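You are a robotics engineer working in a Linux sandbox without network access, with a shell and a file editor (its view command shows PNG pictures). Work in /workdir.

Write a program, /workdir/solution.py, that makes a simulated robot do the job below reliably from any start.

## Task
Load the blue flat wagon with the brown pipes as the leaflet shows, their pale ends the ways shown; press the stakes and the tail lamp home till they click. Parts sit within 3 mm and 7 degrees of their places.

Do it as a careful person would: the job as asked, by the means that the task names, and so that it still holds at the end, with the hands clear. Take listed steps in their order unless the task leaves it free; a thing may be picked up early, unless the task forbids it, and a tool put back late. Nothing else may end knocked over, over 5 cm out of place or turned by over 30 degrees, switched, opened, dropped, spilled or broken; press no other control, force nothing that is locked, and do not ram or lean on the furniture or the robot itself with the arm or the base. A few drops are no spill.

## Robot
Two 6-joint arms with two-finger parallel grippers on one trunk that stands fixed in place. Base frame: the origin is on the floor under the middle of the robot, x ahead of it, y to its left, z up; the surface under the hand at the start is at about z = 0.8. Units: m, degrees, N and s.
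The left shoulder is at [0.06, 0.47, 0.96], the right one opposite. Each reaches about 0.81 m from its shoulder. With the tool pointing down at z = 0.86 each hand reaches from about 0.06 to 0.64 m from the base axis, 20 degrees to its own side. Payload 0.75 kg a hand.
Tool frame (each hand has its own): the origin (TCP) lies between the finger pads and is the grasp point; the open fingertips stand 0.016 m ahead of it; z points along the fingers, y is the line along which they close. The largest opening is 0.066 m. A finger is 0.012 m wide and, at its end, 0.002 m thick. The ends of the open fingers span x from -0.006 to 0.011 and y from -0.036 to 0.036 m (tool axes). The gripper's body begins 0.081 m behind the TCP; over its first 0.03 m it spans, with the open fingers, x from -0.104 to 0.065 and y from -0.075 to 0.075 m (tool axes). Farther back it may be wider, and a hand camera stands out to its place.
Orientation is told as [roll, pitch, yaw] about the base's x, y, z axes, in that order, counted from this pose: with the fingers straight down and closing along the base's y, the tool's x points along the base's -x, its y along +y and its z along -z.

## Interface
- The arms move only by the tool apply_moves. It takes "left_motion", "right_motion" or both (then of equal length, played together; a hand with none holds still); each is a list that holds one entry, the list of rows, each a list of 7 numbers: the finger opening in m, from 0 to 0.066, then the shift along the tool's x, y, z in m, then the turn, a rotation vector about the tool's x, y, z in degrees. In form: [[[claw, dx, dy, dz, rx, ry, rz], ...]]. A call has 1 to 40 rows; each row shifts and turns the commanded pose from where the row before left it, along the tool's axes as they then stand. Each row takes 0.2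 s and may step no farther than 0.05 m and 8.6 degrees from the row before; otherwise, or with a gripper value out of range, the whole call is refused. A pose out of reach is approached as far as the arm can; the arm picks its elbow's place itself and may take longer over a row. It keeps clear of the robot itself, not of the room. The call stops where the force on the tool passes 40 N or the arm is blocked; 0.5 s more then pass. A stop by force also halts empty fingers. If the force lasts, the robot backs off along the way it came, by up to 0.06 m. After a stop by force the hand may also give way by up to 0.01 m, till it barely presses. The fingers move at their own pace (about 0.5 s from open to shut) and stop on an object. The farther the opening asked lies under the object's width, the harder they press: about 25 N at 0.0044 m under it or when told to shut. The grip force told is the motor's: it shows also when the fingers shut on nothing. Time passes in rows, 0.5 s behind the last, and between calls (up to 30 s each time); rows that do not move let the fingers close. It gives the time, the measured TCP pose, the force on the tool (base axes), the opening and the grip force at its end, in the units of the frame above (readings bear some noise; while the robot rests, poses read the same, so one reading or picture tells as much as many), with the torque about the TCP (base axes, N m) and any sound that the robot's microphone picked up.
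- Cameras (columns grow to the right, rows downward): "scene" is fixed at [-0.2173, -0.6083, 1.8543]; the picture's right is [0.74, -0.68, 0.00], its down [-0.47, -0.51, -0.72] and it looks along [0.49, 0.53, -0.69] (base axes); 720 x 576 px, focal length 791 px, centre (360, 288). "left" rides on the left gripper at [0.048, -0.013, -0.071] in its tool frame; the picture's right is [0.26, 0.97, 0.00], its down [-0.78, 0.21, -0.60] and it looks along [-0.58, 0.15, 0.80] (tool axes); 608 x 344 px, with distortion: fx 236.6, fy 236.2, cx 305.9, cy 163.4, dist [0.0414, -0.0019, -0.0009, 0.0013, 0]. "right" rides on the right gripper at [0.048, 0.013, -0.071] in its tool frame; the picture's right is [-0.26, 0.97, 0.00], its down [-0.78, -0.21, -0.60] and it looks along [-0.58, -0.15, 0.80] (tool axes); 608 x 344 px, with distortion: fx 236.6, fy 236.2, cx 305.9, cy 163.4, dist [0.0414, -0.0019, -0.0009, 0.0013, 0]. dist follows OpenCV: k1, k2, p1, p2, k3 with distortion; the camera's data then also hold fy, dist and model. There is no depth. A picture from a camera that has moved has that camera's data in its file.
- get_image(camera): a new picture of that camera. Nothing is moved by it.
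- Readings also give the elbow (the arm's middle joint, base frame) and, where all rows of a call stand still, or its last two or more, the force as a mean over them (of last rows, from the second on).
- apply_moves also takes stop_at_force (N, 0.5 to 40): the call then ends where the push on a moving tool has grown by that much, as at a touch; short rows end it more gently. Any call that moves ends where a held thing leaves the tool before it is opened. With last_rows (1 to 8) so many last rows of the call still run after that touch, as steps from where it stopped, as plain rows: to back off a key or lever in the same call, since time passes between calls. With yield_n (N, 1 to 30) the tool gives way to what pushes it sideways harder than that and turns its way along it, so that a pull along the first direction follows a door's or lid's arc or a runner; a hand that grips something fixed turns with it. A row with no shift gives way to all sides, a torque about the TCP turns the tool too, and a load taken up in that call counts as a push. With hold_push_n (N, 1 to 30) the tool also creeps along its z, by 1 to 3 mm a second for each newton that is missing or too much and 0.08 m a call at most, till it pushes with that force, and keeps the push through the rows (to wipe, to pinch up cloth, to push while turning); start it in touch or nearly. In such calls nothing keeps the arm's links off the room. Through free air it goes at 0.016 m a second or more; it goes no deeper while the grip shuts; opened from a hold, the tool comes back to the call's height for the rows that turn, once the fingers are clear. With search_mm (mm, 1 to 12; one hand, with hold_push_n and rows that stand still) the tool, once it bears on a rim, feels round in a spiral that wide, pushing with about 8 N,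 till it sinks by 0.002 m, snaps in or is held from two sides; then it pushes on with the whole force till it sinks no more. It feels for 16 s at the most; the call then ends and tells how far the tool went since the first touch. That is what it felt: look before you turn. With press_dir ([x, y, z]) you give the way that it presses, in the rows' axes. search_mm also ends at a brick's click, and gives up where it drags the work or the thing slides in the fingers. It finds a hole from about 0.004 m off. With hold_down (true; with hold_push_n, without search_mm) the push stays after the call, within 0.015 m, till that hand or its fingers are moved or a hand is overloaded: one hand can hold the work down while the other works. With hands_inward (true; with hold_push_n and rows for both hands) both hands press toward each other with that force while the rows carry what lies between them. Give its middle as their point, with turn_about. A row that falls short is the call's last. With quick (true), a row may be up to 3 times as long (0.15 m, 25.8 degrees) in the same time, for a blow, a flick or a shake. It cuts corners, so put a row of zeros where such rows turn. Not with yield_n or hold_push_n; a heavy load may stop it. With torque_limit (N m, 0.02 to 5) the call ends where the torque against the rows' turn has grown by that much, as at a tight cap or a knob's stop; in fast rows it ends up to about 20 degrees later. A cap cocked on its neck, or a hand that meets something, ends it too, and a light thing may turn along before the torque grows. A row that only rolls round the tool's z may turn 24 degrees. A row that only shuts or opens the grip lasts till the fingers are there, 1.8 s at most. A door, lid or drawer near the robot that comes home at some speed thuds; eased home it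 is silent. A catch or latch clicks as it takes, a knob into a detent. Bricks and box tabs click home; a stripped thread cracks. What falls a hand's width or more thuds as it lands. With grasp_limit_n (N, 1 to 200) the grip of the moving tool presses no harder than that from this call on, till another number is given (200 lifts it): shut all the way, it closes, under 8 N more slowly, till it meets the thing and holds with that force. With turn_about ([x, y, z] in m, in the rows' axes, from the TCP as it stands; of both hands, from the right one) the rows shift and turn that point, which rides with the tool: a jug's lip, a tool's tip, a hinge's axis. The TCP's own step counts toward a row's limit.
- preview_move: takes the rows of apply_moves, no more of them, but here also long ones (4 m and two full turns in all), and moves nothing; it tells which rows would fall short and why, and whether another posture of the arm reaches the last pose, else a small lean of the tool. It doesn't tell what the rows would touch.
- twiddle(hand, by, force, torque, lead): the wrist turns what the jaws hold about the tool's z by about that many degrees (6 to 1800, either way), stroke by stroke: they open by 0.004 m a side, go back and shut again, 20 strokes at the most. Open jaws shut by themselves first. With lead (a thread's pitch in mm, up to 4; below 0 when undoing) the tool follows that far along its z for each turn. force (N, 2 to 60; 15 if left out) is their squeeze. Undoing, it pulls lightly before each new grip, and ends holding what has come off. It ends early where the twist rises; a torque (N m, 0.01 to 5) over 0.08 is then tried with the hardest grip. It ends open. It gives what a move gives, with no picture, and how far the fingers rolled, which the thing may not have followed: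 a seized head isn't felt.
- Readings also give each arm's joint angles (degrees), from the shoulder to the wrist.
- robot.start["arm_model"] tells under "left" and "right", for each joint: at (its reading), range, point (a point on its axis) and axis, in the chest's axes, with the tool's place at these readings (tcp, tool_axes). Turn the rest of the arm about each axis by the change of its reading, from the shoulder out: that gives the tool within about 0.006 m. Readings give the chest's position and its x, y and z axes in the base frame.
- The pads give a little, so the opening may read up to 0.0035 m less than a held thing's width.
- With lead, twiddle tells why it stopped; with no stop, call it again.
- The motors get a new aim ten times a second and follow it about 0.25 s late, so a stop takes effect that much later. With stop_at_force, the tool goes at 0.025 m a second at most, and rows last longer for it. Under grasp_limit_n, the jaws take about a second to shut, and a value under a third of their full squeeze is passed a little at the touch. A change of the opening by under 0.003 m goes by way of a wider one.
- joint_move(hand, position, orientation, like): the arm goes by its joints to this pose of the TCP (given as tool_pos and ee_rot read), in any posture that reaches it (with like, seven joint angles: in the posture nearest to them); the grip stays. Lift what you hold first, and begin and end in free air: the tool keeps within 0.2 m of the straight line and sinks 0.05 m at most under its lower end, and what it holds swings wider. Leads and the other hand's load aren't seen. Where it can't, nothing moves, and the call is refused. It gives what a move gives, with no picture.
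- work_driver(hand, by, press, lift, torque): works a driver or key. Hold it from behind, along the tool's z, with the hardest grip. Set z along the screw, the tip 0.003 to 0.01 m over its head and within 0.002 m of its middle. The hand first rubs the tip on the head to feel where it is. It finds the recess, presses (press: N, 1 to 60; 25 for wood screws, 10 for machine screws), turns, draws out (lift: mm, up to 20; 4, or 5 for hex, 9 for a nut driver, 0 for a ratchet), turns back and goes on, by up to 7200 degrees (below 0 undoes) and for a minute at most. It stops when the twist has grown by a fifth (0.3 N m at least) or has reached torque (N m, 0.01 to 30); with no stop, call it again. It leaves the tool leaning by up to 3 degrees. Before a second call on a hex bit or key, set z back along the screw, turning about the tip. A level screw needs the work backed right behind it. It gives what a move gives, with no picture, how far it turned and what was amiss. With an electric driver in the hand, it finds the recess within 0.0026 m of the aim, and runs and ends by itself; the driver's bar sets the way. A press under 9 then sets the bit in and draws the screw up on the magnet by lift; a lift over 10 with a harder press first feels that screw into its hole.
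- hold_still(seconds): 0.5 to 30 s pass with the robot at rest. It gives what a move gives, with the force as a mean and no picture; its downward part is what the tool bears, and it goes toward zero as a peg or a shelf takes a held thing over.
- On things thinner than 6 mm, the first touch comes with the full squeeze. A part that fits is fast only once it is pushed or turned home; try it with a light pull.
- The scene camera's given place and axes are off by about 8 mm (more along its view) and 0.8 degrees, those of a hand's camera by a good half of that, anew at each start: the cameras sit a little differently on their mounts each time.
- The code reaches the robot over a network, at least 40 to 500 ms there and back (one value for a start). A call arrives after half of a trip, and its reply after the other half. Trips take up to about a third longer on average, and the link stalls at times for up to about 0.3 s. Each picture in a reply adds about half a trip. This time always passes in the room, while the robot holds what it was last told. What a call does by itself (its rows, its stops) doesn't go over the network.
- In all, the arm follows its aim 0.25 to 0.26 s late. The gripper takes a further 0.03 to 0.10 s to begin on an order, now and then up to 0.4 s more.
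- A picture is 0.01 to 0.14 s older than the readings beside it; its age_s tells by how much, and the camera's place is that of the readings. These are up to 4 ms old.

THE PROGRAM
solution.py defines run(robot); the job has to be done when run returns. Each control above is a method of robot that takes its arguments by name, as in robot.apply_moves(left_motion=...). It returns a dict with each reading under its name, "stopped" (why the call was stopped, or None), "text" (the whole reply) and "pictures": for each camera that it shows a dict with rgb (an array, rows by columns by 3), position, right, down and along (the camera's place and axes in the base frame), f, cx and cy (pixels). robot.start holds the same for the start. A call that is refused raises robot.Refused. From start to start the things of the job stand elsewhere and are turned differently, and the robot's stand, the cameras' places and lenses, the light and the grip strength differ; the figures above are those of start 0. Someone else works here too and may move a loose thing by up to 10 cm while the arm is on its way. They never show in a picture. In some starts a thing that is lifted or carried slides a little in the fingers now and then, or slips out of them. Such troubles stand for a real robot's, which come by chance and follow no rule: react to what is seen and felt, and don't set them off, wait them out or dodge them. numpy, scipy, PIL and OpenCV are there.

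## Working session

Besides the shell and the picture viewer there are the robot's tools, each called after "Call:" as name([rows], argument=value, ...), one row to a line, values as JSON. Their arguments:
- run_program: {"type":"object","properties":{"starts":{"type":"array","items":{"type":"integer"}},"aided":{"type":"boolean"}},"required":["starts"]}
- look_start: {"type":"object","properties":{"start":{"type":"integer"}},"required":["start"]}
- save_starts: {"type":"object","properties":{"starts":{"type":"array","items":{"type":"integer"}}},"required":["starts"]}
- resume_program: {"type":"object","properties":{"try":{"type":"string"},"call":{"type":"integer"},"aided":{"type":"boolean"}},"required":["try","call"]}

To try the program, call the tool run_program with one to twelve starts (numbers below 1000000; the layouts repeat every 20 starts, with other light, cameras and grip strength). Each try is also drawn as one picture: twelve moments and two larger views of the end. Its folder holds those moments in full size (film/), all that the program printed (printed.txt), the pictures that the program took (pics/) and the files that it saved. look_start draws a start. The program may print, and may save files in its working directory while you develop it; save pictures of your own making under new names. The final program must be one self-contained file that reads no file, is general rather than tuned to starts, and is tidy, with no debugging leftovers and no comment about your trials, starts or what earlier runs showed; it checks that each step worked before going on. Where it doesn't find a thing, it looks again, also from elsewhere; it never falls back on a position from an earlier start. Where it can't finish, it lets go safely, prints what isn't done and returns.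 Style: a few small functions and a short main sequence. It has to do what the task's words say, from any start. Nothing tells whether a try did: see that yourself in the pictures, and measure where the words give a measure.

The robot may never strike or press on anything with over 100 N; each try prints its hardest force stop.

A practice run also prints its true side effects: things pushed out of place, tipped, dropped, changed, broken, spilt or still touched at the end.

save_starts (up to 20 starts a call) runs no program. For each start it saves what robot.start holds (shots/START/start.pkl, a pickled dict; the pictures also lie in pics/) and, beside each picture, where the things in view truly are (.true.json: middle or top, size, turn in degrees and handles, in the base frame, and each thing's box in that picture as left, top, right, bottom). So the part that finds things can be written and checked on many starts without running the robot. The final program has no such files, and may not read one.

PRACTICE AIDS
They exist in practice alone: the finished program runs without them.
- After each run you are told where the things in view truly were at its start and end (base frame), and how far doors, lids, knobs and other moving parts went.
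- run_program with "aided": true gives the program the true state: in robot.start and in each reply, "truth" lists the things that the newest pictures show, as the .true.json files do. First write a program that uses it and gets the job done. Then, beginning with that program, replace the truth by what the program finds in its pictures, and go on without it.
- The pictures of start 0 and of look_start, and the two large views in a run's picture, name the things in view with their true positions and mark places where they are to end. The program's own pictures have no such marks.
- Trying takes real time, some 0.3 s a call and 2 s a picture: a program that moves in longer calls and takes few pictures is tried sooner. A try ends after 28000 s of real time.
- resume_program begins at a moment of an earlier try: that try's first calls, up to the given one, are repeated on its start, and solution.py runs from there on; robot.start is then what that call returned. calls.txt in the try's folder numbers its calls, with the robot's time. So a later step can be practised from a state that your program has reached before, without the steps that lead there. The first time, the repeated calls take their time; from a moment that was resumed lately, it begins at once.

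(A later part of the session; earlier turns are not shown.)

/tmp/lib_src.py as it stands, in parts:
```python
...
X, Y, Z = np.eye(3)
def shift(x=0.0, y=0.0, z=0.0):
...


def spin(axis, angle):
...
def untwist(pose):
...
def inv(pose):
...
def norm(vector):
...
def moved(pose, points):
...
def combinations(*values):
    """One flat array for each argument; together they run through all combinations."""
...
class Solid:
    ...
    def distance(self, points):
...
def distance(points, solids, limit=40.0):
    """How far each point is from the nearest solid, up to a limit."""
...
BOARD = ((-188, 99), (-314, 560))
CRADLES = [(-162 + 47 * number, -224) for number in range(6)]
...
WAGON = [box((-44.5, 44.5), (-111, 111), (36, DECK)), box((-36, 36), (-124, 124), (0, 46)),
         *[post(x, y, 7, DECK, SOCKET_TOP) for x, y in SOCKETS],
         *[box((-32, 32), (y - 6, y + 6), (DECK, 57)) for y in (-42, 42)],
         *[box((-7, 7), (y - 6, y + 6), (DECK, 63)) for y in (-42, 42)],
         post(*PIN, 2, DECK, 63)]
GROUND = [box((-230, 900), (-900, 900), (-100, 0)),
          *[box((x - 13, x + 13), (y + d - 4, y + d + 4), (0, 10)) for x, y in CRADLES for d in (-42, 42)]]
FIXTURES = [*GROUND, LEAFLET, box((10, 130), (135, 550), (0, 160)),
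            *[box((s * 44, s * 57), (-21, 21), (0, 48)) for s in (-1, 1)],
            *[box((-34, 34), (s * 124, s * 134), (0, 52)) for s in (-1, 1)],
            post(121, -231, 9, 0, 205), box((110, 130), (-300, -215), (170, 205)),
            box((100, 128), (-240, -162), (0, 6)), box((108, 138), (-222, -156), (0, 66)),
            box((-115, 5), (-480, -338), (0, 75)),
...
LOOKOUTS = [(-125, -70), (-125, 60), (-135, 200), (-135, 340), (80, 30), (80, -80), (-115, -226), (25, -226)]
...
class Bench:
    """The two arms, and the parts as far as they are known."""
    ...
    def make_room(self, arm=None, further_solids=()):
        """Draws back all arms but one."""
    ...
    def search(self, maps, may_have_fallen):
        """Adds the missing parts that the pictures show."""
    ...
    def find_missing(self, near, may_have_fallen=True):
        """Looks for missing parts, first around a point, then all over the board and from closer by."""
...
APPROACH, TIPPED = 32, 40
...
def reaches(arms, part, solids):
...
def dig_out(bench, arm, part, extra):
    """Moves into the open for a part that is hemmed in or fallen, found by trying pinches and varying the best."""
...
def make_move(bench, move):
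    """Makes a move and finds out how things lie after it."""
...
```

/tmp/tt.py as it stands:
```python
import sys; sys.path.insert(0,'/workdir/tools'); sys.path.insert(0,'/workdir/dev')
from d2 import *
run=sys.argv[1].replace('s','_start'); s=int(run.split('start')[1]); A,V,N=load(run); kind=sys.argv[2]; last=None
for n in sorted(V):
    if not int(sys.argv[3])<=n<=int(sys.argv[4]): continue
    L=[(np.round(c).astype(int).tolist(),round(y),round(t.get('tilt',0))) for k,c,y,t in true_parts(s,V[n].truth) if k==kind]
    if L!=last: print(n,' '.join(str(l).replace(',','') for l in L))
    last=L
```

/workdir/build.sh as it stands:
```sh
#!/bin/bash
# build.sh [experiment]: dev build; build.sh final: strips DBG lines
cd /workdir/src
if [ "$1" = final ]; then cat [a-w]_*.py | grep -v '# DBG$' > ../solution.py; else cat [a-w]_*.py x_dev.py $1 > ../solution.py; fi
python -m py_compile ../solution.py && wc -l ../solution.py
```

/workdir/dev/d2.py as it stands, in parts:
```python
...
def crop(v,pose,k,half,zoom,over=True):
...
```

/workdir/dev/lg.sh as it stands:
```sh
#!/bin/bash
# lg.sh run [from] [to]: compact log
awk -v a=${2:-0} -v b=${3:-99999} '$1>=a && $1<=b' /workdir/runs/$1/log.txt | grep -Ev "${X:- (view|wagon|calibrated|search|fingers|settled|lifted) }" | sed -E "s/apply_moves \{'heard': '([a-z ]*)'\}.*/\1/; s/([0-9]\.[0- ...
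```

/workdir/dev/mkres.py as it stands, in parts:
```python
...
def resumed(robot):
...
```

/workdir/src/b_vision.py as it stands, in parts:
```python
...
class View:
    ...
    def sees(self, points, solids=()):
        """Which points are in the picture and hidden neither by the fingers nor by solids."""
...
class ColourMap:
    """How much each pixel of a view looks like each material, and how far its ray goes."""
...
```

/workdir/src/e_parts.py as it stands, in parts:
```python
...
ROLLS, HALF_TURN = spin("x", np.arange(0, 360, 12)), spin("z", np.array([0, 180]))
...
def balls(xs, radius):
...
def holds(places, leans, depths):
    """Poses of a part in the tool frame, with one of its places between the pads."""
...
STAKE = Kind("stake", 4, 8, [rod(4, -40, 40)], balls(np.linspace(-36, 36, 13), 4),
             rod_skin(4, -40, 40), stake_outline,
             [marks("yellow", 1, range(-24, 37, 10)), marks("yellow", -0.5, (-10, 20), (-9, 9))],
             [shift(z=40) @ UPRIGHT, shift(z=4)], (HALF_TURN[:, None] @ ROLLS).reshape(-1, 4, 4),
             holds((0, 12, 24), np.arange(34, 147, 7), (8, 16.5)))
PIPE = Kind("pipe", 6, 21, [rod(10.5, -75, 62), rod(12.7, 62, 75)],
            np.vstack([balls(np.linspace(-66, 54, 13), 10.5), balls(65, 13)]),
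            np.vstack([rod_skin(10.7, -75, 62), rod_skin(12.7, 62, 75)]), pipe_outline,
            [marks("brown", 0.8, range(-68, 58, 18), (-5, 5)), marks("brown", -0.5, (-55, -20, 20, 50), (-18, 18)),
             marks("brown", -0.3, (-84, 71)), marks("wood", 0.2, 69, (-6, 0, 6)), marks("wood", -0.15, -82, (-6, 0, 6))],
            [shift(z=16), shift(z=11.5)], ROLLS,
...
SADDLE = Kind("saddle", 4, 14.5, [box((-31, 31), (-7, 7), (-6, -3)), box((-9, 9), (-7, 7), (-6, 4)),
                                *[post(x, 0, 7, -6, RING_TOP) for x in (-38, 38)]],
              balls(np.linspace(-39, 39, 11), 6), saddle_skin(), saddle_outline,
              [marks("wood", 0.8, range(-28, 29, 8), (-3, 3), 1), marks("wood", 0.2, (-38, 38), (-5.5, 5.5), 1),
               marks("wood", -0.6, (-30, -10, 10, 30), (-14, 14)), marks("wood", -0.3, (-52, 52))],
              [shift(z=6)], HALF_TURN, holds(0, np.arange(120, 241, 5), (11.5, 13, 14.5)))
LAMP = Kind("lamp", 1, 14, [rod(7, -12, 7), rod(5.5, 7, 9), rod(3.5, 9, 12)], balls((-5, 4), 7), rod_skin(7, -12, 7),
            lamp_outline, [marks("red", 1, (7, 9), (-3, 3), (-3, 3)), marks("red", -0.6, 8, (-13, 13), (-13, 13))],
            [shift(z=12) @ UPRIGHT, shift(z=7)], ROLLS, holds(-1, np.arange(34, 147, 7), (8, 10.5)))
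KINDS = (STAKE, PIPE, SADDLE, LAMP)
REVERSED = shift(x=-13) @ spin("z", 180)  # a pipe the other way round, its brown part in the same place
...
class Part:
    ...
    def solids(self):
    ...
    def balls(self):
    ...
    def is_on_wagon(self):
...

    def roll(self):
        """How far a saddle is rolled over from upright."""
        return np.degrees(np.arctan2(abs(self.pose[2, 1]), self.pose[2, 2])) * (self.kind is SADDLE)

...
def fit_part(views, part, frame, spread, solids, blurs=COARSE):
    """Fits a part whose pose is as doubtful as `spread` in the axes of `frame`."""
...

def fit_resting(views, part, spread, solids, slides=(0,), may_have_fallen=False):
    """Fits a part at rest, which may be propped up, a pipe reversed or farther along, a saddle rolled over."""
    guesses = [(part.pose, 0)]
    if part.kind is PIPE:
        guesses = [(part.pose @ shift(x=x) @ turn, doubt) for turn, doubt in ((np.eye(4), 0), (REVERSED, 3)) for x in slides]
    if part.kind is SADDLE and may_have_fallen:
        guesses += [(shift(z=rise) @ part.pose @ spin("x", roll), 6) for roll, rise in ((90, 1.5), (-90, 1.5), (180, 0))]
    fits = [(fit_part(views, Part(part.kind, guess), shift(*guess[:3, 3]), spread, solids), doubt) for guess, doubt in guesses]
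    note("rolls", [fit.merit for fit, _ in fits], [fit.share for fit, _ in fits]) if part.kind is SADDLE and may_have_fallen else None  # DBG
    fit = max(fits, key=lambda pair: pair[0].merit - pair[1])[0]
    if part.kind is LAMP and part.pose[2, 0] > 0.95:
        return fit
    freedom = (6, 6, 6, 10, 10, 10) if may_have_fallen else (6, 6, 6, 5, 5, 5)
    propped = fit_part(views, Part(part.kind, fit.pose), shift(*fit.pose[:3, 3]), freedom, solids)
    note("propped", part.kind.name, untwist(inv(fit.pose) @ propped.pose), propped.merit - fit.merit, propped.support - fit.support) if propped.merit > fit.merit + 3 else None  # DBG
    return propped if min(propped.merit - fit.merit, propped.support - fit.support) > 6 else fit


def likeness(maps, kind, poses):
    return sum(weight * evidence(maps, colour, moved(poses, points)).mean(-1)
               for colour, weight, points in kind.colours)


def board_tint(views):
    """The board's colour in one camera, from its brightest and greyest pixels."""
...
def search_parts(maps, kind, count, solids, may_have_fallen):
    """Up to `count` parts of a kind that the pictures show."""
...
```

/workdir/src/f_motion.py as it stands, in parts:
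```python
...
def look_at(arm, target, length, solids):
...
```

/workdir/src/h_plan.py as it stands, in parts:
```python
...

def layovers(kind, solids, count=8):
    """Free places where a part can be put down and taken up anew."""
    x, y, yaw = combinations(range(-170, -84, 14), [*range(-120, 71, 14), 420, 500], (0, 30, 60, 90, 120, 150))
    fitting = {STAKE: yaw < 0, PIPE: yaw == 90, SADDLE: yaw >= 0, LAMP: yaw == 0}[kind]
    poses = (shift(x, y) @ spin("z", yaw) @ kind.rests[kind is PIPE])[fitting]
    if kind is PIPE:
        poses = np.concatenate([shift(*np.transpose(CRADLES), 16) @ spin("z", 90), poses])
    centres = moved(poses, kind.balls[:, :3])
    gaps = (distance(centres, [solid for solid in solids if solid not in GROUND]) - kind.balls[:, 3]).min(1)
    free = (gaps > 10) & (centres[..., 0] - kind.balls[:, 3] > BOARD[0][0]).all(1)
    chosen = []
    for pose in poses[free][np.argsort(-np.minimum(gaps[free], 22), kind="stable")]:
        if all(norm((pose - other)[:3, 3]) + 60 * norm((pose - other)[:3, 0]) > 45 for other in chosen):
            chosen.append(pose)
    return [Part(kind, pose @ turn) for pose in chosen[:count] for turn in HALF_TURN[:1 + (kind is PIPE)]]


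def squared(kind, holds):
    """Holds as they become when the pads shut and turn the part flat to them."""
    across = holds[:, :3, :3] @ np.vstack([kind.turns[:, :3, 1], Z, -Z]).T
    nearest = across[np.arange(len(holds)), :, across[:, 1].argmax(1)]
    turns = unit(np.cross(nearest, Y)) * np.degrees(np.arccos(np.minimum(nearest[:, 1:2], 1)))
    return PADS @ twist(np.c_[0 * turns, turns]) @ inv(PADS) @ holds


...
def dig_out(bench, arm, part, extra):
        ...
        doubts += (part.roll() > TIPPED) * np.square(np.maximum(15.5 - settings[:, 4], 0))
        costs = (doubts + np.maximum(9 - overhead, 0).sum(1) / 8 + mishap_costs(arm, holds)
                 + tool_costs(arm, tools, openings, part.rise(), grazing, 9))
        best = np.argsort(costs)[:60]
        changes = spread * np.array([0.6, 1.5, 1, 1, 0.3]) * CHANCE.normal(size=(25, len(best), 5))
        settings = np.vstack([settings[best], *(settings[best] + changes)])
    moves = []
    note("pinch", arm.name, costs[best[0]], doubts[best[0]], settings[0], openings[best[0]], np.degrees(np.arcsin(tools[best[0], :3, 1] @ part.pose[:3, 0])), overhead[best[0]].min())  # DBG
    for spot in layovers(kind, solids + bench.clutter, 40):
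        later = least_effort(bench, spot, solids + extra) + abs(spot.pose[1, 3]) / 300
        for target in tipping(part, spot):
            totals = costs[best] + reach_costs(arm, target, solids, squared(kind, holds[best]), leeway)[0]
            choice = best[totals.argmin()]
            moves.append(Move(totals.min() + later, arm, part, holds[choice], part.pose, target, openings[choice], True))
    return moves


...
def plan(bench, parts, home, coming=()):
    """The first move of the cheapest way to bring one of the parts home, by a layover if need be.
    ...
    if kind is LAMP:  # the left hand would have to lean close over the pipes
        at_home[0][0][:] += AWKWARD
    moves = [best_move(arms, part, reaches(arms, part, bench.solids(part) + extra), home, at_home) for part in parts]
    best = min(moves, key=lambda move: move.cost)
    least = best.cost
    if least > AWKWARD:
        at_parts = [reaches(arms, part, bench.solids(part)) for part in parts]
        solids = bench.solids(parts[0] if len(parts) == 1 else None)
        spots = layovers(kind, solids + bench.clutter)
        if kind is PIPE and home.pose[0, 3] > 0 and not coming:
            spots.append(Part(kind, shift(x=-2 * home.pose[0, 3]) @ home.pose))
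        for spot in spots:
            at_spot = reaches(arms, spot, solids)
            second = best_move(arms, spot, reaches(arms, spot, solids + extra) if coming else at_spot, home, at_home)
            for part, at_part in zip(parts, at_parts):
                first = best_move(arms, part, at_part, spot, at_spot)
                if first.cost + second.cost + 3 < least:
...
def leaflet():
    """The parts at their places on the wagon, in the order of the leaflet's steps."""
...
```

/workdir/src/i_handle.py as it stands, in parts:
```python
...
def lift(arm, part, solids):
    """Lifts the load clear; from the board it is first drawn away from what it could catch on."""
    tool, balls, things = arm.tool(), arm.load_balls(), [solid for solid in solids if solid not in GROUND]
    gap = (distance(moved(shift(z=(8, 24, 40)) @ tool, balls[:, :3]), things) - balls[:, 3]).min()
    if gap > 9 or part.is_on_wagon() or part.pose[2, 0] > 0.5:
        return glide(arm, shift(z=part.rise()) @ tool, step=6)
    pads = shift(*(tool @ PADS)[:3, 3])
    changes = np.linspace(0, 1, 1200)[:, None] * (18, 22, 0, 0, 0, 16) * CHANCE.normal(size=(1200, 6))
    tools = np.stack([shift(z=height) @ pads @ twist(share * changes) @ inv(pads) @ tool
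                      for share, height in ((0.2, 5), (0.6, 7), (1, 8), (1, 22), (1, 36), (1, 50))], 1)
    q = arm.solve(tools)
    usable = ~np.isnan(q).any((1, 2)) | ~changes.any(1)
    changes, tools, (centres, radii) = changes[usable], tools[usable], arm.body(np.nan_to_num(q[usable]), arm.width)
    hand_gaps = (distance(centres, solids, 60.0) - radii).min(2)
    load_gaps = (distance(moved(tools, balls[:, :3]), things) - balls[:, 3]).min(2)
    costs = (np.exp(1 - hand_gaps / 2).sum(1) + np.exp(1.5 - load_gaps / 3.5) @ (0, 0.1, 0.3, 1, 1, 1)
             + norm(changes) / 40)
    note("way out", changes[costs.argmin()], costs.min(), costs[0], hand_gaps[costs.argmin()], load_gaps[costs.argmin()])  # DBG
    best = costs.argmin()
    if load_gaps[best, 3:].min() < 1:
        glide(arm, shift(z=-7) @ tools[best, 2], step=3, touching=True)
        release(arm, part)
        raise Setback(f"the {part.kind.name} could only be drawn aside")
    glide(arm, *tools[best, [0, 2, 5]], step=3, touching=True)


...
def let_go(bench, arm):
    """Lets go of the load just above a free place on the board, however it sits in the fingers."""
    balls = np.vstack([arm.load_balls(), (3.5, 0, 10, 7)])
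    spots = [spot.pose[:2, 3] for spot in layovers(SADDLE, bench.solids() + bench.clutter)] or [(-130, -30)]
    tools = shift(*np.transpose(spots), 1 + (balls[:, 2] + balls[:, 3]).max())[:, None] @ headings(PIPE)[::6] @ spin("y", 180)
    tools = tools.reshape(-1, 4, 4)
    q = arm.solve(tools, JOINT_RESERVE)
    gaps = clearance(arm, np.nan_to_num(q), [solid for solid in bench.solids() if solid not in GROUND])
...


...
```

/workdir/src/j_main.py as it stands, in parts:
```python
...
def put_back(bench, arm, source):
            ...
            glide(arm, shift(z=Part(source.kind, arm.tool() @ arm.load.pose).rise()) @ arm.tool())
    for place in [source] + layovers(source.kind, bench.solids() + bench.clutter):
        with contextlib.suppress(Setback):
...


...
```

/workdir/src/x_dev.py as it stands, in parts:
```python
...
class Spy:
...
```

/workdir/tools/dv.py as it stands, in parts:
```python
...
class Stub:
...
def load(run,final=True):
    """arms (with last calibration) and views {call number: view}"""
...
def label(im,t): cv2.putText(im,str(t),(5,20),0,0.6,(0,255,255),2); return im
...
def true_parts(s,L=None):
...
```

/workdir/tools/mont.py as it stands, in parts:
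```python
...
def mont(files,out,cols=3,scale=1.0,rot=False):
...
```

```bash
cd /workdir; for r in 032_start145 032_start151 032_start143; do echo == $r; n=$(grep -m1 "SETUP" runs/$r/log.txt | cut -d' ' -f1); X=" (view|wagon|calibrated|search|fingers|settled|lifted|local|inhand|lower|rolls|way|propped|slide|spot|gripped|inspect) " W=150 dev/lg.sh $r 58 999 | grep -v -E "pipe|snap|saddle" | head -24; done
```

```text
== 032_start145
61 before stake [-.29 .53 .17] .62 .94
81 found stake [-139.62 64.79 4.33] [.99 .16 -0] 0 .93 .74 .83
86 before lamp [-.21 1.16 -.23] .69 .95
105 found lamp [-123.07 105.77 7.63] [.68 .61 .39] 0 .87 .5 .93
105 SETUP done 
105 pinch left .63 .1 [9.29 -136.12 -5.34 8.41 9.98] 19 -.25 33.92
105 pinch right 2.13 .19 [4.79 54.06 4.82 -46.18 10.7] 20.24 -9.25 34.24
105 plan lamp right 1000.9 True [1.33 0 .9] [-123.07 105.77 7.63] [0 -99 64.4] [-0 1 0]
105 plan stake left .1 True [0 0 0] [-142.93 228.94 40.69] [-38 -42 92] [-0 1 0]
108 before stake [.08 .66 -.04] .63 1
109 route 2 .14
124 plan stake left .4 True [-0 0 0] [-142.53 184.52 41.64] [38 -42 92] [-0 1 0]
127 before stake [.18 -1 -.39] .69 1
143 plan stake left .11 True [0 0 0] [-142.93 138.97 39.98] [38 42 92] [-0 1 0]
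146 before stake [.88 -1.82 -.1] .65 1
163 plan stake left 7.51 True [4.75 0 7.05] [-139.62 64.79 4.33] [-38 42 92] [-0 1 -0]
166 before stake [.31 -.7 -.69] .76 .97
276 pinch left .42 .01 [9.29 -136.14 -.54 6.8 10.16] 19.13 1.62 40
276 pinch right 2.11 .15 [4.8 52.67 4.9 -47.56 10.82] 20.09 -7.95 40
276 plan lamp right 1000.85 True [1.33 0 .9] [-123.07 105.77 7.63] [0 -99 64.4] [-0 1 0]
== 032_start151
62 before stake [-.11 .4 -.76] .67 .85
81 found stake [-84.27 76.89 4.08] [.14 .99 0] 0 .95 .74 1
87 before lamp [.39 .06 .15] .52 1
108 found lamp [-106.38 115.28 6.82] [-1 .09 -0] 0 .87 .26 1
108 found lamp [-116.3 111.21 7.97] [.61 .64 .46] 0 .48 .43 .97
118 found lamp [-116.8 111.44 6.93] [.73 .54 .42] 0 .76 .45 .96
118 SETUP done 
118 pinch left 1.05 .25 [1.6 -128.97 -6.56 -6.77 12.81] 20.04 10.18 22.95
118 plan lamp left 9.27 False [4.69 -.93 3.53] [-116.8 111.44 6.93] [-114 20 12] [.22 -.9 -.39]
124 before lamp [-.24 .14 .48] .43 .97
138 plan stake left 1.48 True [0 0 -0] [-141.62 138.24 46.1] [-38 -42 92] [-0 1 0]
141 before stake [-6 1.51 -.77] .58 1
156 plan stake left 3.72 True [-0 0 0] [-141.59 183.97 43.85] [38 -42 92] [-0 1 -0]
159 before stake [-.03 2.29 -1.1] .57 .89
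176 plan stake left 2.95 True [0 0 -0] [-141.59 92.72 42.54] [38 42 92] [-0 1 0]
179 before stake [-2.15 2.09 -.56] .59 1
195 pinch left 1.91 1.02 [9.02 -108.38 -.44 -.48 12.54] 15.15 -10.25 17.9
195 pinch right 12.12 6.46 [-30.15 58.45 -6.83 -51.86 18.28] 15.81 23.21 7.59
195 plan stake left 1000.24 True [0 0 -0] [-84.27 76.89 4.08] [-38 42 92] [-0 1 0]
== 032_start143
60 before stake [-6.22 -1.83 -.01] .58 1
77 found stake [-139.89 143.17 41.46] [.06 .12 .99] 0 .58 .61 1
77 SETUP done 
98 plan stake left .25 True [-0 0 0] [-141.68 92.12 40.15] [-38 -42 92] [-0 1 0]
101 before stake [.92 -.52 -.46] .7 1
118 plan stake left .61 True [0 0 -0] [-141.35 185.22 40.21] [38 -42 92] [-0 1 0]
121 before stake [1.93 -1.43 -.87] .69 1
138 plan stake left .38 True [-0 0 0] [-139.89 143.17 41.46] [38 42 92] [-0 1 0]
141 before stake [.64 .78 -.5] .7 1
156 plan stake left .3 True [-0 0 0] [-141.17 230.43 41.37] [-38 42 92] [-0 1 0]
160 before stake [.06 -.07 -.51] .71 1
261 plan lamp left 5.18 False [1.5 0 0] [-127.4 266.57 12.98] [-170 -22 12] [-0 1 0]
266 before lamp [.43 .2 -.1] .52 1
279 plan lamp right 1.45 True [1.33 0 .9] [-169.61 -22.92 12.11] [0 -99 64.4] [-0 1 0]
282 before lamp [-.27 .91 .34] .61 1
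```

```bash
cd /workdir; cat > dev/r5.py <<'EOF'
# lying lamp: crops with plain and propped fits
import sys; sys.path.insert(0,'/workdir/tools'); sys.path.insert(0,'/workdir/dev')
from d2 import *
ims=[]
for run,lo,hi in (('032_start145',98,105),('032_start151',100,138)):
    A,V,N=load(run); s=int(run.split('start')[1])
    for n in sorted(V):
        if lo<=n<=hi:
            v=V[n]; L=[(c,y,t) for k,c,y,t in true_parts(s,v.truth) if k=='lamp']
            if not L or not v.sees(L[0][0][None]).all(): continue
            c,y,t=L[0]; print(run,n,c.round(1),y,{k:t[k] for k in t if k not in('name','centre','box')})
            fits=[fit_part([v],Part(LAMP,shift(*c)@spin('z',a)),shift(*c),(4,4,1,.5,.5,8),FIXTURES+WAGON) for a in range(0,360,15)]
            f=max(fits,key=lambda f:f.merit); print('   ',(f.pose[:3,3]-c).round(1),np.degrees(np.arctan2(f.pose[1,0],f.pose[0,0])).round(),round(f.share,2),[round(g.merit) for g in fits])
            ims.append(label(crop(v,f.pose,LAMP,25,6),n))
mont(ims[:12],'/tmp/a.png',4)
EOF
python dev/r5.py | cut -c1-170
```

```text
032_start145 99 [-123.  104.    7.] -48.0 {'size': [0.014, 0.014, 0.024], 'yaw': -48.0, 'tilt': 89, 'foot_top_z': [0.811, 0.831]}
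    [-0.3  1.   0.1] -140.0 0.71 [1, 1, 4, 5, 5, 4, 2, 3, -9, -16, -17, 31, 32, 32, 32, 32, 32, 32, 31, 31, 31, -17, -9, -1]
032_start145 103 [-123.  104.    7.] -48.0 {'size': [0.014, 0.014, 0.024], 'yaw': -48.0, 'tilt': 89, 'foot_top_z': [0.811, 0.831]}
    [-1.1  0.8 -0. ] -140.0 0.62 [8, 9, 9, 10, 10, 9, 8, 8, -13, -8, -2, -8, 25, 25, 26, 26, 26, 26, 25, -3, -14, -13, -3, 5]
032_start151 102 [-118.  109.    7.] -45.0 {'size': [0.014, 0.014, 0.024], 'yaw': -45.0, 'tilt': 89, 'foot_top_z': [0.813, 0.829]}
    [ 0.7  1.6 -0.1] -133.0 0.72 [5, 5, 3, 4, 4, 1, 1, -1, -5, -10, -1, 0, 14, 14, 15, 15, 13, 13, 13, 7, -9, 6, 6, 7]
032_start151 104 [-118.  109.    7.] -45.0 {'size': [0.014, 0.014, 0.024], 'yaw': -45.0, 'tilt': 89, 'foot_top_z': [0.813, 0.829]}
    [ 0.6  1.  -0.8] -135.0 0.59 [2, 2, 2, 3, 2, 2, 2, -7, -18, -21, -14, 23, 24, 24, 24, 24, 24, 24, 24, 2, -16, -13, -13, 0]
032_start151 110 [-118.  109.    7.] -45.0 {'size': [0.014, 0.014, 0.024], 'yaw': -45.0, 'tilt': 89, 'foot_top_z': [0.813, 0.829]}
    [ 0.5  2.  -0.5] -134.0 0.64 [7, 6, 1, 1, 5, 5, 1, -4, 1, -5, 4, 20, 23, 23, 23, 23, 23, 19, 18, 18, -4, -9, -1, 3]
032_start151 124 [-118.  109.    7.] -45.0 {'size': [0.014, 0.014, 0.024], 'yaw': -45.0, 'tilt': 89, 'foot_top_z': [0.813, 0.829]}
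    [ 0.1  1.4 -0.9] -136.0 0.59 [1, 1, 1, 5, 2, 2, 2, -8, -18, -18, -15, -7, 23, 24, 23, 23, 23, 23, 23, -8, -16, -17, -18, 0]
032_start151 138 [-103.   21.    7.] -79.0 {'size': [0.014, 0.014, 0.024], 'yaw': -79.0, 'tilt': 89, 'foot_top_z': [0.813, 0.829]}
    [0.5 1.3 0.2] -169.0 0.67 [3, 3, 3, 3, -7, -8, -17, -17, 12, 30, 30, 30, 30, 30, 30, 30, 30, 30, -17, -17, -10, -8, 3, 3]
```

View /tmp/a.png

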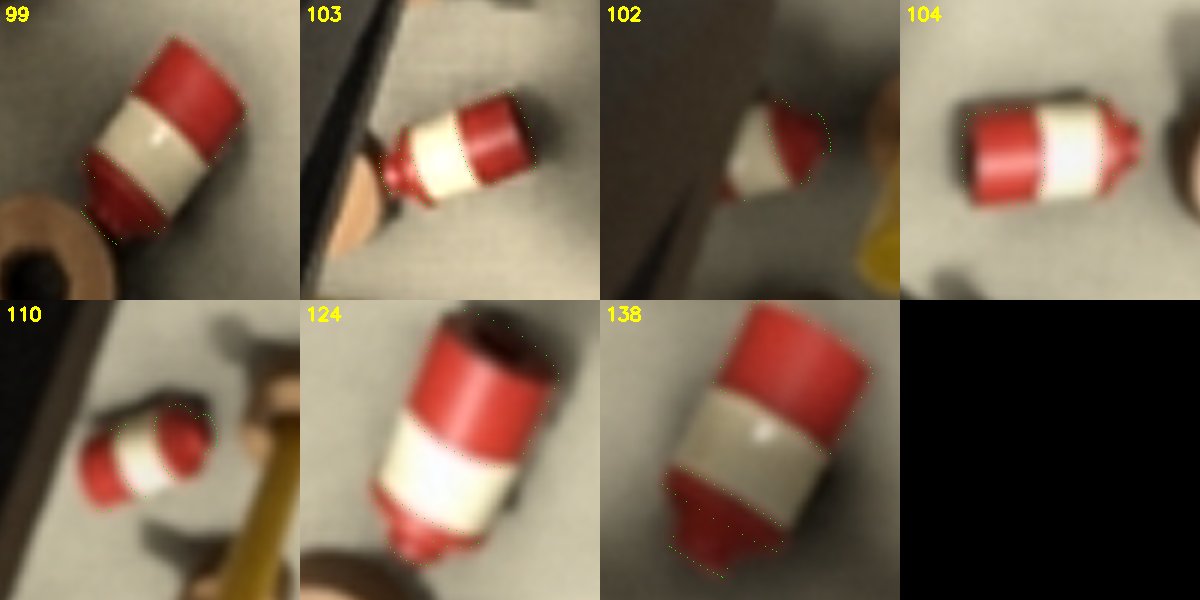

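```bash
cd /workdir; grep -h -E " before stake" runs/0{28,31,32}_*/log.txt | tr -d '[]' | awk '{d=sqrt($5*$5+$6*$6); if(d>3.2) print}' | head; grep -B1 -E "^(60|141) .*before stake" runs/032_start1{43,51}/log.txt | cut -c1-150; python dev/tt.py 032s143 stake 0 80; python dev/tt.py 032s151 stake 0 150; python dev/ov2.py 2 4 70 032s143:60 032s151:141
```

```text
274 782 before stake 3.70 -0.95 -0.60 0.73 1.00
99 275 before stake -4.22 1.93 -0.39 0.55 1.00
83 210 before stake -4.70 0.49 -0.77 0.71 1.00
97 239 before stake 4.16 -0.88 -0.70 0.72 1.00
122 304 before stake -2.75 5.92 -0.68 0.58 1.00
141 340 before stake 4.05 1.41 -0.73 0.68 1.00
60 161 before stake -6.22 -1.83 -0.01 0.58 1.00
141 361 before stake -6.00 1.51 -0.77 0.58 1.00
runs/032_start143/log.txt-60 161 view left [-269.91 69.27 99.12] [0.84 0.54 -0.09]
runs/032_start143/log.txt:60 161 before stake [-6.22 -1.83 -0.01] 0.58 1.00
--
runs/032_start143/log.txt-141 354 view left [-217.50 190.87 195.09] [0.71 -0.26 -0.65]
runs/032_start143/log.txt:141 354 before stake [0.64 0.78 -0.50] 0.70 1.00
--
runs/032_start151/log.txt-141 361 propped stake [-3.85 0.68 -5.31 0.01 -1.67 -0.07] 7.82 3.92
runs/032_start151/log.txt:141 361 before stake [-6.00 1.51 -0.77] 0.58 1.00
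4 ([-142 229 40] -90 0) ([-142 183 40] -90 0) ([-142 137 40] -90 0) ([-142 91 40] -90 0) | 71 ([-140 142 40] 12 9) | 
4 ([-142 229 40] -90 0) ([-142 183 40] -90 0) ([-142 137 40] -90 0) ([-142 91 40] -90 0) | 75 ([-85 75 4] -8 90) | 149 ([-33 -48 112] -101 1) | 
```

View /tmp/a.png

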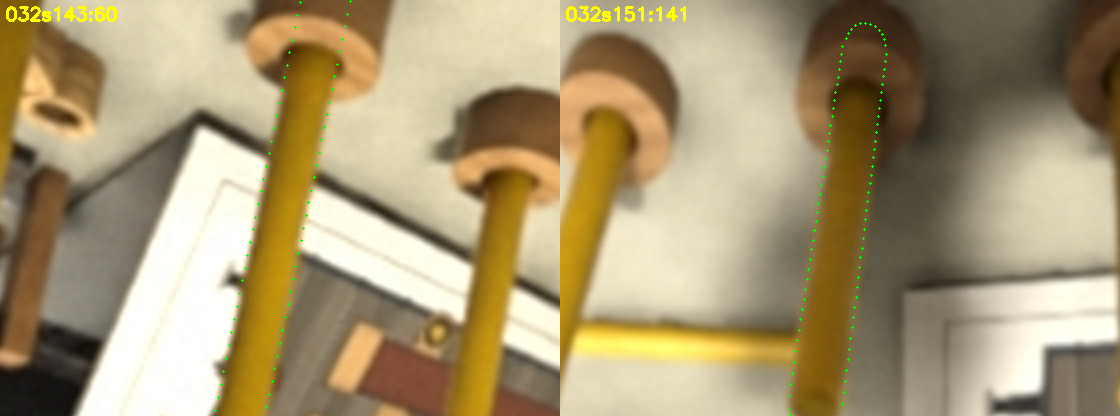

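```bash
cd /workdir; cat > /tmp/e.py <<'EOF'
import sys; sys.path.insert(0,'/workdir/tools'); from ed import *
cut('e_parts.py','def fit_resting(','def likeness(','''def fallen_poses(part):
    """Further ways in which a part may lie whose colours show it roughly so."""
    if part.kind is SADDLE:
        return [shift(z=rise) @ part.pose @ spin("x", roll) for roll, rise in ((90, 1.5), (-90, 1.5), (180, 0))]
    if part.kind is LAMP:
        red_end = moved(part.pose, 8 * X[None])[0] - 13 * Z * part.pose[2, 0]
        return [shift(*red_end) @ spin("z", yaw) @ shift(x=x) for yaw in range(0, 360, 45) for x in (-8, 8)]
    return []


def fit_resting(views, part, spread, solids, slides=(0,), may_have_fallen=False):
    """Fits a part at rest, which may be propped up, or a pipe reversed or farther along."""
    guesses = [(part.pose, 0)]
    if part.kind is PIPE:
        guesses = [(part.pose @ shift(x=x) @ turn, doubt) for turn, doubt in ((np.eye(4), 0), (REVERSED, 3)) for x in slides]
    guesses += [(pose, 6) for pose in fallen_poses(part) if may_have_fallen]
    fits = [(fit_part(views, Part(part.kind, guess), shift(*guess[:3, 3]), spread, solids), doubt) for guess, doubt in guesses]
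    note("rolls", [fit.merit for fit, _ in fits], [fit.share for fit, _ in fits]) if part.kind is SADDLE and may_have_fallen else None  # DBG
    fit = max(fits, key=lambda pair: pair[0].merit - pair[1])[0]
    if part.kind is LAMP:
        return fit
    freedom = (6, 6, 0.5 if part.is_standing() else 6, *[10 if may_have_fallen else 5] * 3)
    propped = fit_part(views, Part(part.kind, fit.pose), shift(*fit.pose[:3, 3]), freedom, solids)
    note("propped", part.kind.name, untwist(inv(fit.pose) @ propped.pose), propped.merit - fit.merit, propped.support - fit.support) if propped.merit > fit.merit + 3 else None  # DBG
    return propped if min(propped.merit - fit.merit, propped.support - fit.support) > 6 else fit


''')
sub('e_parts.py','''    def roll(self):''','''    def is_standing(self):
        return abs(self.pose[2, 0]) > 0.7

    def roll(self):''')
cut('h_plan.py','def layovers(','def squared(','''def layovers(part, solids, count=12):
    """Free places where a part can be put down and taken up anew."""
    kind, is_lying = part.kind, not part.is_standing()
    x, y, yaw = combinations(range(-170, -84, 14), [*range(-120, 71, 14), 420, 500], range(0, 360, 30))
    fitting = {STAKE: is_lying & (yaw < 180), PIPE: yaw == 90, SADDLE: yaw < 180, LAMP: is_lying | (yaw == 0)}[kind]
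    poses = shift(x, y) @ spin("z", yaw) @ kind.rests[-1]
    if kind is LAMP:
        poses[yaw == 0] = (shift(x, y) @ kind.rests[0])[yaw == 0]
    poses = poses[fitting]
    if kind is PIPE:
        poses = np.concatenate([shift(*np.transpose(CRADLES), 16) @ spin("z", 90), poses])
    centres = moved(poses, kind.balls[:, :3])
    gaps = (distance(centres, [solid for solid in solids if solid not in GROUND]) - kind.balls[:, 3]).min(1)
    free = (gaps > 10) & (centres[..., 0] - kind.balls[:, 3] > BOARD[0][0]).all(1)
    chosen = []
    for pose in poses[free][np.argsort(-np.minimum(gaps[free], 22), kind="stable")]:
        if all(norm((pose - other)[:3, 3]) + 60 * norm((pose - other)[:3, 0]) > 45 for other in chosen):
            chosen.append(pose)
    return [Part(kind, pose @ turn) for pose in chosen[:count] for turn in HALF_TURN[:1 + (kind is PIPE)]]


''')
sub('h_plan.py','layovers(kind, solids + bench.clutter, 40)','layovers(part, solids + bench.clutter, 40)')
sub('h_plan.py','spots = layovers(kind, solids + bench.clutter)','spots = layovers(min(parts, key=Part.is_standing), solids + bench.clutter, 8 if kind in (PIPE, SADDLE) else 16)')
sub('h_plan.py','def layovers(part, solids, count=12):','def layovers(part, solids, count=8):')
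sub('j_main.py','layovers(source.kind, bench.solids() + bench.clutter)','layovers(source, bench.solids() + bench.clutter)')
sub('i_handle.py','layovers(SADDLE, bench.solids() + bench.clutter)','layovers(Part(SADDLE, np.eye(4)), bench.solids() + bench.clutter)')
sub('i_handle.py','part.is_on_wagon() or part.pose[2, 0] > 0.5:','part.is_on_wagon() or part.is_standing():')
EOF
python /tmp/e.py; cat dev/s1.py; cat > dev/r6.py <<'EOF'
# offline: search and plan for the lying lamp and stake
import sys; sys.path.insert(0,'/workdir/tools'); sys.path.insert(0,'/workdir/dev')
import dv
from d2 import *
def note(k,*a):
    if k in('found','plan','pinch'): print(k,*[np.round(x,2) if isinstance(x,(np.ndarray,float)) else x for x in a])
dv.note=note
for run,lo,hi in (('032_start145',98,105),('032_start151',100,108)):
    A,V,N=load(run); s=int(run.split('start')[1]); b=Bench(Stub(s)); b.left,b.right=b.arms=A['left'],A['right']
    for a in b.arms: a.tint=board_tint([v for v in V.values() if v.arm==a.name and v.n<56])
    maps=[ColourMap(V[n],A[V[n].arm].tint,b.solids()) for n in V if lo<=n<=hi]
    lamp=search_parts(maps,LAMP,1,b.solids(),True); steps=leaflet(); b.loaded=steps[:-1]; b.loose=lamp
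    t=time.time(); m=plan(b,lamp,steps[-1]); print(m.target.pose[:3,0],time.time()-t)
    b.loose=[m.target]; m=plan(b,b.loose,steps[-1])
b.loaded=steps[:3]; b.loose=[Part(STAKE,shift(-84.3,76.9,4)@spin('z',82))]
m=plan(b,b.loose,steps[3]); print(m.target.pose[:3,0]); b.loose=[m.target]; m=plan(b,b.loose,steps[3])
EOF
python dev/r6.py
```

```text
# search for one fallen part in recorded views: s1.py run kind from to
import sys; sys.path.insert(0,'/workdir/tools'); sys.path.insert(0,'/workdir/dev')
import dv
from d2 import *
run=sys.argv[1].replace('s','_start'); s=int(run.split('start')[1]); A,V,N=load(run); kind=KN[sys.argv[2]]; lo,hi=int(sys.argv[3]),int(sys.argv[4]); near=np.array(eval(sys.argv[5]))
def nt(*a): print('   ',*[np.round(x,2) if not isinstance(x,str) else x for x in a])
dv.note=nt
views=[V[n] for n in sorted(V) if lo<=n<=hi]
T={}
for v in views:
    for k,c,y,t in true_parts(s,v.truth): T[(k,*np.round(c/8))]=(k,c,y,t)
T=list(T.values()); tgt=min((t for t in T if t[0]==kind.name),key=lambda t:norm(t[1]-near))
print('true',tgt[1],tgt[2],tgt[3].get('tilt'),len(views),'views')
known=[Part(KN[k],true_pose(k,c,y)) for k,c,y,t in T if norm(c-tgt[1])>9]
solids=FIXTURES+WAGON+[x for p in known for x in p.solids()]
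tint={h:board_tint([v for n,v in V.items() if v.arm==h and n<60]) for h in A}
maps=[ColourMap(v,tint[v.arm],solids) for v in views]
for c in maps:
    for p in known: c.erase(p.balls()[:,:3],p.balls()[:,3])
t=time.time(); P=search_parts(maps,kind,1,solids,True); print('time',round(time.time()-t,1),[(p.pose[:3,3].round(),round(np.degrees(np.arctan2(p.pose[1,0],p.pose[0,0]))),round(np.degrees(np.arcsin(p.pose[2,0]))),round(p.roll())) for p in P])
found lamp [-123.46  105.03    7.58] [-0.76 -0.65  0.  ] 0.0 0.87 0.64 1.0
plan lamp left 12.28 False [0.64 0.   1.89] [-123.46  105.03    7.58] [-170. -120.   12.] [-0.  1. -0.]
[0. 0. 1.] 1.0689036846160889
plan lamp right 1.54 True [1.33 0.   0.9 ] [-170. -120.   12.] [  0.  -99.   64.4] [-0.  1.  0.]
found lamp [-117.14  110.3     7.16] [-0.74 -0.68  0.  ] 0.0 0.87 0.6 1.0
pinch left 0.6 0.0 [ 6.97 43.27  0.15 -4.05 10.98] 19.06 0.69 40.0
plan lamp right 1002.17 True [-1.  0.  0.] [-117.14  110.3     7.16] [  0.  -99.   64.4] [-0.  1. -0.]Traceback (most recent call last):
  File "/workdir/dev/r6.py", line 13, in <module>
    t=time.time(); m=plan(b,lamp,steps[-1]); print(m.target.pose[:3,0],time.time()-t)
                     ~~~~^^^^^^^^^^^^^^^^^^
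  File "/tmp/lib_src.py", line 1403, in plan
    raise Setback(f"no {kind.name} can be brought to its place")
dv.Setback: no lamp can be brought to its place
```

```bash
cd /workdir; cat > /tmp/t.py <<'EOF'
import sys; sys.path.insert(0,'/workdir/tools'); sys.path.insert(0,'/workdir/dev')
from d2 import *
A,V,N=load('032_start151'); b=Bench(Stub(11)); b.left,b.right=b.arms=A['left'],A['right']; steps=leaflet(); b.loaded=steps[:-1]
p=Part(LAMP,shift(-117,110,7.2)@spin('z',-137)); b.loose=[p]; S=b.solids(p)
for spot in layovers(p,S,14): print(spot.pose[:3,3],spot.pose[:3,0].round(1),[round(c.min(),1) for c,_ in reaches(b.arms,spot,S)])
print([round(m.cost,1) for m in dig_out(b,b.left,p,[])])
print([round(c.min(),1) for c,_ in reaches(b.arms,p,S)])
EOF
python /tmp/t.py
```

```text
[-170. -120.   12.] [0. 0. 1.] [np.float64(0.6), np.float64(0.4)]
[-170. -120.    7.] [0.9 0.5 0. ] [np.float64(1000.0), np.float64(1000.0)]
[-170. -120.    7.] [0. 1. 0.] [np.float64(1000.0), np.float64(1000.0)]
[-170. -120.    7.] [-0.9  0.5  0. ] [np.float64(1000.0), np.float64(1000.0)]
[-170. -120.    7.] [-0.9 -0.5  0. ] [np.float64(1000.0), np.float64(1000.0)]
[-170. -120.    7.] [-0. -1.  0.] [np.float64(1000.0), np.float64(1000.0)]
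[-170. -120.    7.] [ 0.9 -0.5  0. ] [np.float64(1000.0), np.float64(1000.0)]
[-170. -106.    7.] [0.5 0.9 0. ] [np.float64(1000.0), np.float64(1000.0)]
[-170. -106.    7.] [-0.5  0.9  0. ] [np.float64(1000.0), np.float64(1000.0)]
[-170. -106.    7.] [-1.  0.  0.] [np.float64(1000.0), np.float64(1000.0)]
[-170. -106.    7.] [-0.5 -0.9  0. ] [np.float64(1000.0), np.float64(1000.0)]
[-170. -106.    7.] [ 0.5 -0.9  0. ] [np.float64(1000.0), np.float64(1000.0)]
[-170.  -64.   12.] [0. 0. 1.] [np.float64(0.4), np.float64(0.6)]
[-170.  -64.    7.] [0.9 0.5 0. ] [np.float64(1000.0), np.float64(1000.0)]
[np.float64(1001.4), np.float64(1006.7), np.float64(1006.5), np.float64(1006.4), np.float64(1006.4), np.float64(2001.0), np.float64(2001.0), np.float64(1005.6), np.float64(1004.2), np.float64(1005.6), np.float64(1006.7), np.float64(2000.9), np.float64(1001.2), np.float64(1004.3), np.float64(1003.0), np.float64(1003.0), np.float64(1003.8), np.float64(1005.5), np.float64(1005.9), np.float64(1003.2), np.float64(1002.9), np.float64(1003.0), np.float64(1003.9), np.float64(1008.1), np.float64(1001.0), np.float64(1003.2), np.float64(1002.8), np.float64(1002.8), np.float64(1003.0), np.float64(1003.6), np.float64(1003.9), np.float64(1003.0), np.float64(1002.7), np.float64(1002.9), np.float64(1003.3), np.float64(1004.0), np.float64(1001.1), np.float64(1003.4), np.float64(1003.0), np.float64(1002.9)]
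[np.float64(1000.0), np.float64(1000.0)]
```

```bash
cd /workdir; cat > /tmp/e.py <<'EOF'
import sys; sys.path.insert(0,'/workdir/tools'); from ed import *
sub('e_parts.py','''ROLLS, holds(-1, np.arange(34, 147, 7), (8, 10.5)))''','''ROLLS,
            np.vstack([holds(-1, np.arange(34, 147, 7), (8, 10.5)), holds(-1, (34, 41, 48, 132, 139, 146), 13)]))''')
EOF
python /tmp/e.py; python dev/r6.py
```

```text
found lamp [-123.46  105.03    7.58] [-0.76 -0.65  0.  ] 0.0 0.87 0.64 1.0
plan lamp left 11.07 False [2.28 0.   3.77] [-123.46  105.03    7.58] [-170. -120.   12.] [-0.  1. -0.]
[0. 0. 1.] 1.1599175930023193
plan lamp right 1.54 True [1.33 0.   0.9 ] [-170. -120.   12.] [  0.  -99.   64.4] [-0.  1.  0.]
found lamp [-117.14  110.3     7.16] [-0.74 -0.68  0.  ] 0.0 0.87 0.6 1.0
plan lamp left 13.82 False [2.28 0.   3.77] [-117.14  110.3     7.16] [-170.  -64.   12.] [-0.  1. -0.]
[0. 0. 1.] 0.955333948135376
plan lamp right 4.41 True [0.86 0.   1.67] [-170.  -64.   12.] [  0.  -99.   64.4] [-0.  1.  0.]
pinch left 1.7 0.82 [ -36.88 -109.19   -0.06   -1.01   12.77] 15.07 -11.19 19.88
pinch right 8.31 4.15 [-29.22  60.35  -0.79 -54.36  16.79] 16.65 21.65 9.07
plan stake left 11.44 False [7.75 0.03 5.16] [-84.3  76.9   4. ] [-156.   -8.    4.] [ 0.03 -1.    0.01]
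[0.5  0.87 0.  ]
plan stake left 9.81 True [4.75 0.   7.05] [-156.   -8.    4.] [-38.  42.  92.] [-0.  1. -0.]
```

```bash
cd /workdir; for r in 019s61 019s66 019s68 019s69 019s60 020s61 021s69 023s61 026s80 026s86; do echo -n "$r: "; python dev/tt.py $r saddle 60 999 | tr '|' '\n' | grep -E " (8[0-9]|9[0-9]|1[0-9][0-9])\)" | head -2 | tr '\n' ' '; echo; done; cat dev/mkres.py
```

```text
019s61: 
019s66: 
019s68: 80 ([-94 -159 7] -48 90)   106 ([-101 -39 6] -37 0) ([-94 -159 7] -42 90)  
019s69: 75 ([-67 -68 9] -42 90) ([-131 -65 6] -1 0)  
019s60: 
020s61: 
021s69: 
023s61: 
026s80: 
026s86: 74 ([130 -48 -8] 245 180)  
# mkres.py run call : constants that restore the arms' calibration, for resume experiments
import sys; sys.path.insert(0,'/workdir/tools'); sys.path.insert(0,'/workdir/dev')
from d2 import *
out={}
for run in sys.argv[1:]:
    A,V,N=load(run); s=int(run.split('start')[1])
    out[tuple(np.round(A['left'].mount[:3,3],3).tolist())]={h:dict(errors=A[h].errors.tolist(),mount=A[h].mount.tolist(),tint=board_tint([v for n,v in V.items() if v.arm==h and n<60]).tolist()) for h in A}
print('CAL =',list(out.values())[0])
print('''
def resumed(robot):
    robot.start = dict(robot.start); pics = {}
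    for name in ("left", "right"):
        r = robot.get_image(camera=name); pics.update(r["pictures"])
    robot.start.update(r); robot.start["pictures"] = pics
    bench = Bench(robot)
    for arm in bench.arms:
        for k, v in CAL[arm.name].items(): setattr(arm, k, np.array(v))
        arm.take_command(); arm.look()
    return bench
''')Traceback (most recent call last):
  File "/workdir/dev/tt.py", line 4, in <module>
    run=sys.argv[1].replace('s','_start'); s=int(run.split('start')[1]); A,V,N=load(run); kind=sys.argv[2]; seen=[]
                                                                               ~~~~^^^^^
  File "/workdir/tools/dv.py", line 21, in load
    s=int(run.split('start')[1]); A={h:Arm(Stub(s),h) for h in('left','right')}; V={}; N=notes(run)
                                                                                         ~~~~~^^^^^
  File "/workdir/tools/dv.py", line 11, in notes
    out=[]; f=open(f'/workdir/runs/{run}/notes.pkl','rb')
              ~~~~^^^^^^^^^^^^^^^^^^^^^^^^^^^^^^^^^^^^^^^
FileNotFoundError: [Errno 2] No such file or directory: '/workdir/runs/020_start61/notes.pkl'
Traceback (most recent call last):
  File "/workdir/dev/tt.py", line 4, in <module>
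    run=sys.argv[1].replace('s','_start'); s=int(run.split('start')[1]); A,V,N=load(run); kind=sys.argv[2]; seen=[]
                                                                               ~~~~^^^^^
  File "/workdir/tools/dv.py", line 21, in load
    s=int(run.split('start')[1]); A={h:Arm(Stub(s),h) for h in('left','right')}; V={}; N=notes(run)
                                                                                         ~~~~~^^^^^
  File "/workdir/tools/dv.py", line 11, in notes
    out=[]; f=open(f'/workdir/runs/{run}/notes.pkl','rb')
              ~~~~^^^^^^^^^^^^^^^^^^^^^^^^^^^^^^^^^^^^^^^
FileNotFoundError: [Errno 2] No such file or directory: '/workdir/runs/021_start69/notes.pkl'
Traceback (most recent call last):
  File "/workdir/dev/tt.py", line 4, in <module>
    run=sys.argv[1].replace('s','_start'); s=int(run.split('start')[1]); A,V,N=load(run); kind=sys.argv[2]; seen=[]
                                                                               ~~~~^^^^^
  File "/workdir/tools/dv.py", line 21, in load
    s=int(run.split('start')[1]); A={h:Arm(Stub(s),h) for h in('left','right')}; V={}; N=notes(run)
                                                                                         ~~~~~^^^^^
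  File "/workdir/tools/dv.py", line 11, in notes
    out=[]; f=open(f'/workdir/runs/{run}/notes.pkl','rb')
              ~~~~^^^^^^^^^^^^^^^^^^^^^^^^^^^^^^^^^^^^^^^
FileNotFoundError: [Errno 2] No such file or directory: '/workdir/runs/023_start61/notes.pkl'
```

```bash
cd /workdir; cat > /tmp/side_tail.py <<'EOF'

def run(robot):
    robot = Spy(robot)
    bench, steps = resumed(robot), leaflet()
    bench.search(bench.look_at(LOOKOUTS, 230), False); bench.find_missing(np.array(NEAR))
    try:
        for _ in range(7):
            S = [p for p in bench.loose if p.kind is SADDLE]
            print([(p.pose[:3, 3].round().tolist(), round(p.roll())) for p in S], flush=True)
            odd = [p for p in S if p.roll() > TIPPED]
            if not odd: break
            make_move(bench, plan(bench, odd[:1], steps[6], steps[:6]))
    except Setback as s: print(s)
    bench.make_room()
EOF
mk(){ (python dev/mkres.py $1; echo "NEAR = $2"; cat /tmp/side_tail.py) > src/$3; }; mk 019_start68 "(-94,-159)" y_s68.py; mk 019_start69 "(-67,-68)" y_s69.py; mk 026_start86 "(130,-48)" y_s86.py; sed -n 76,82p runs/019_start68/calls.txt; sed -n 73,77p runs/019_start69/calls.txt; sed -n 72,76p runs/026_start86/calls.txt; ./build.sh y_s68.py
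```

```text
76 217.8 s apply_moves
77 226.7 s apply_moves
78 235.4 s apply_moves
79 239.2 s apply_moves
80 239.4 s get_image
81 242.0 s apply_moves
82 242.2 s get_image
73 211.1 s apply_moves
74 216.2 s apply_moves
75 216.3 s get_image
76 218.6 s apply_moves
77 218.7 s get_image
72 207.2 s apply_moves
73 214.2 s apply_moves
74 214.5 s get_image
75 223.7 s apply_moves
76 225.3 s apply_moves
1969 ../solution.py
```

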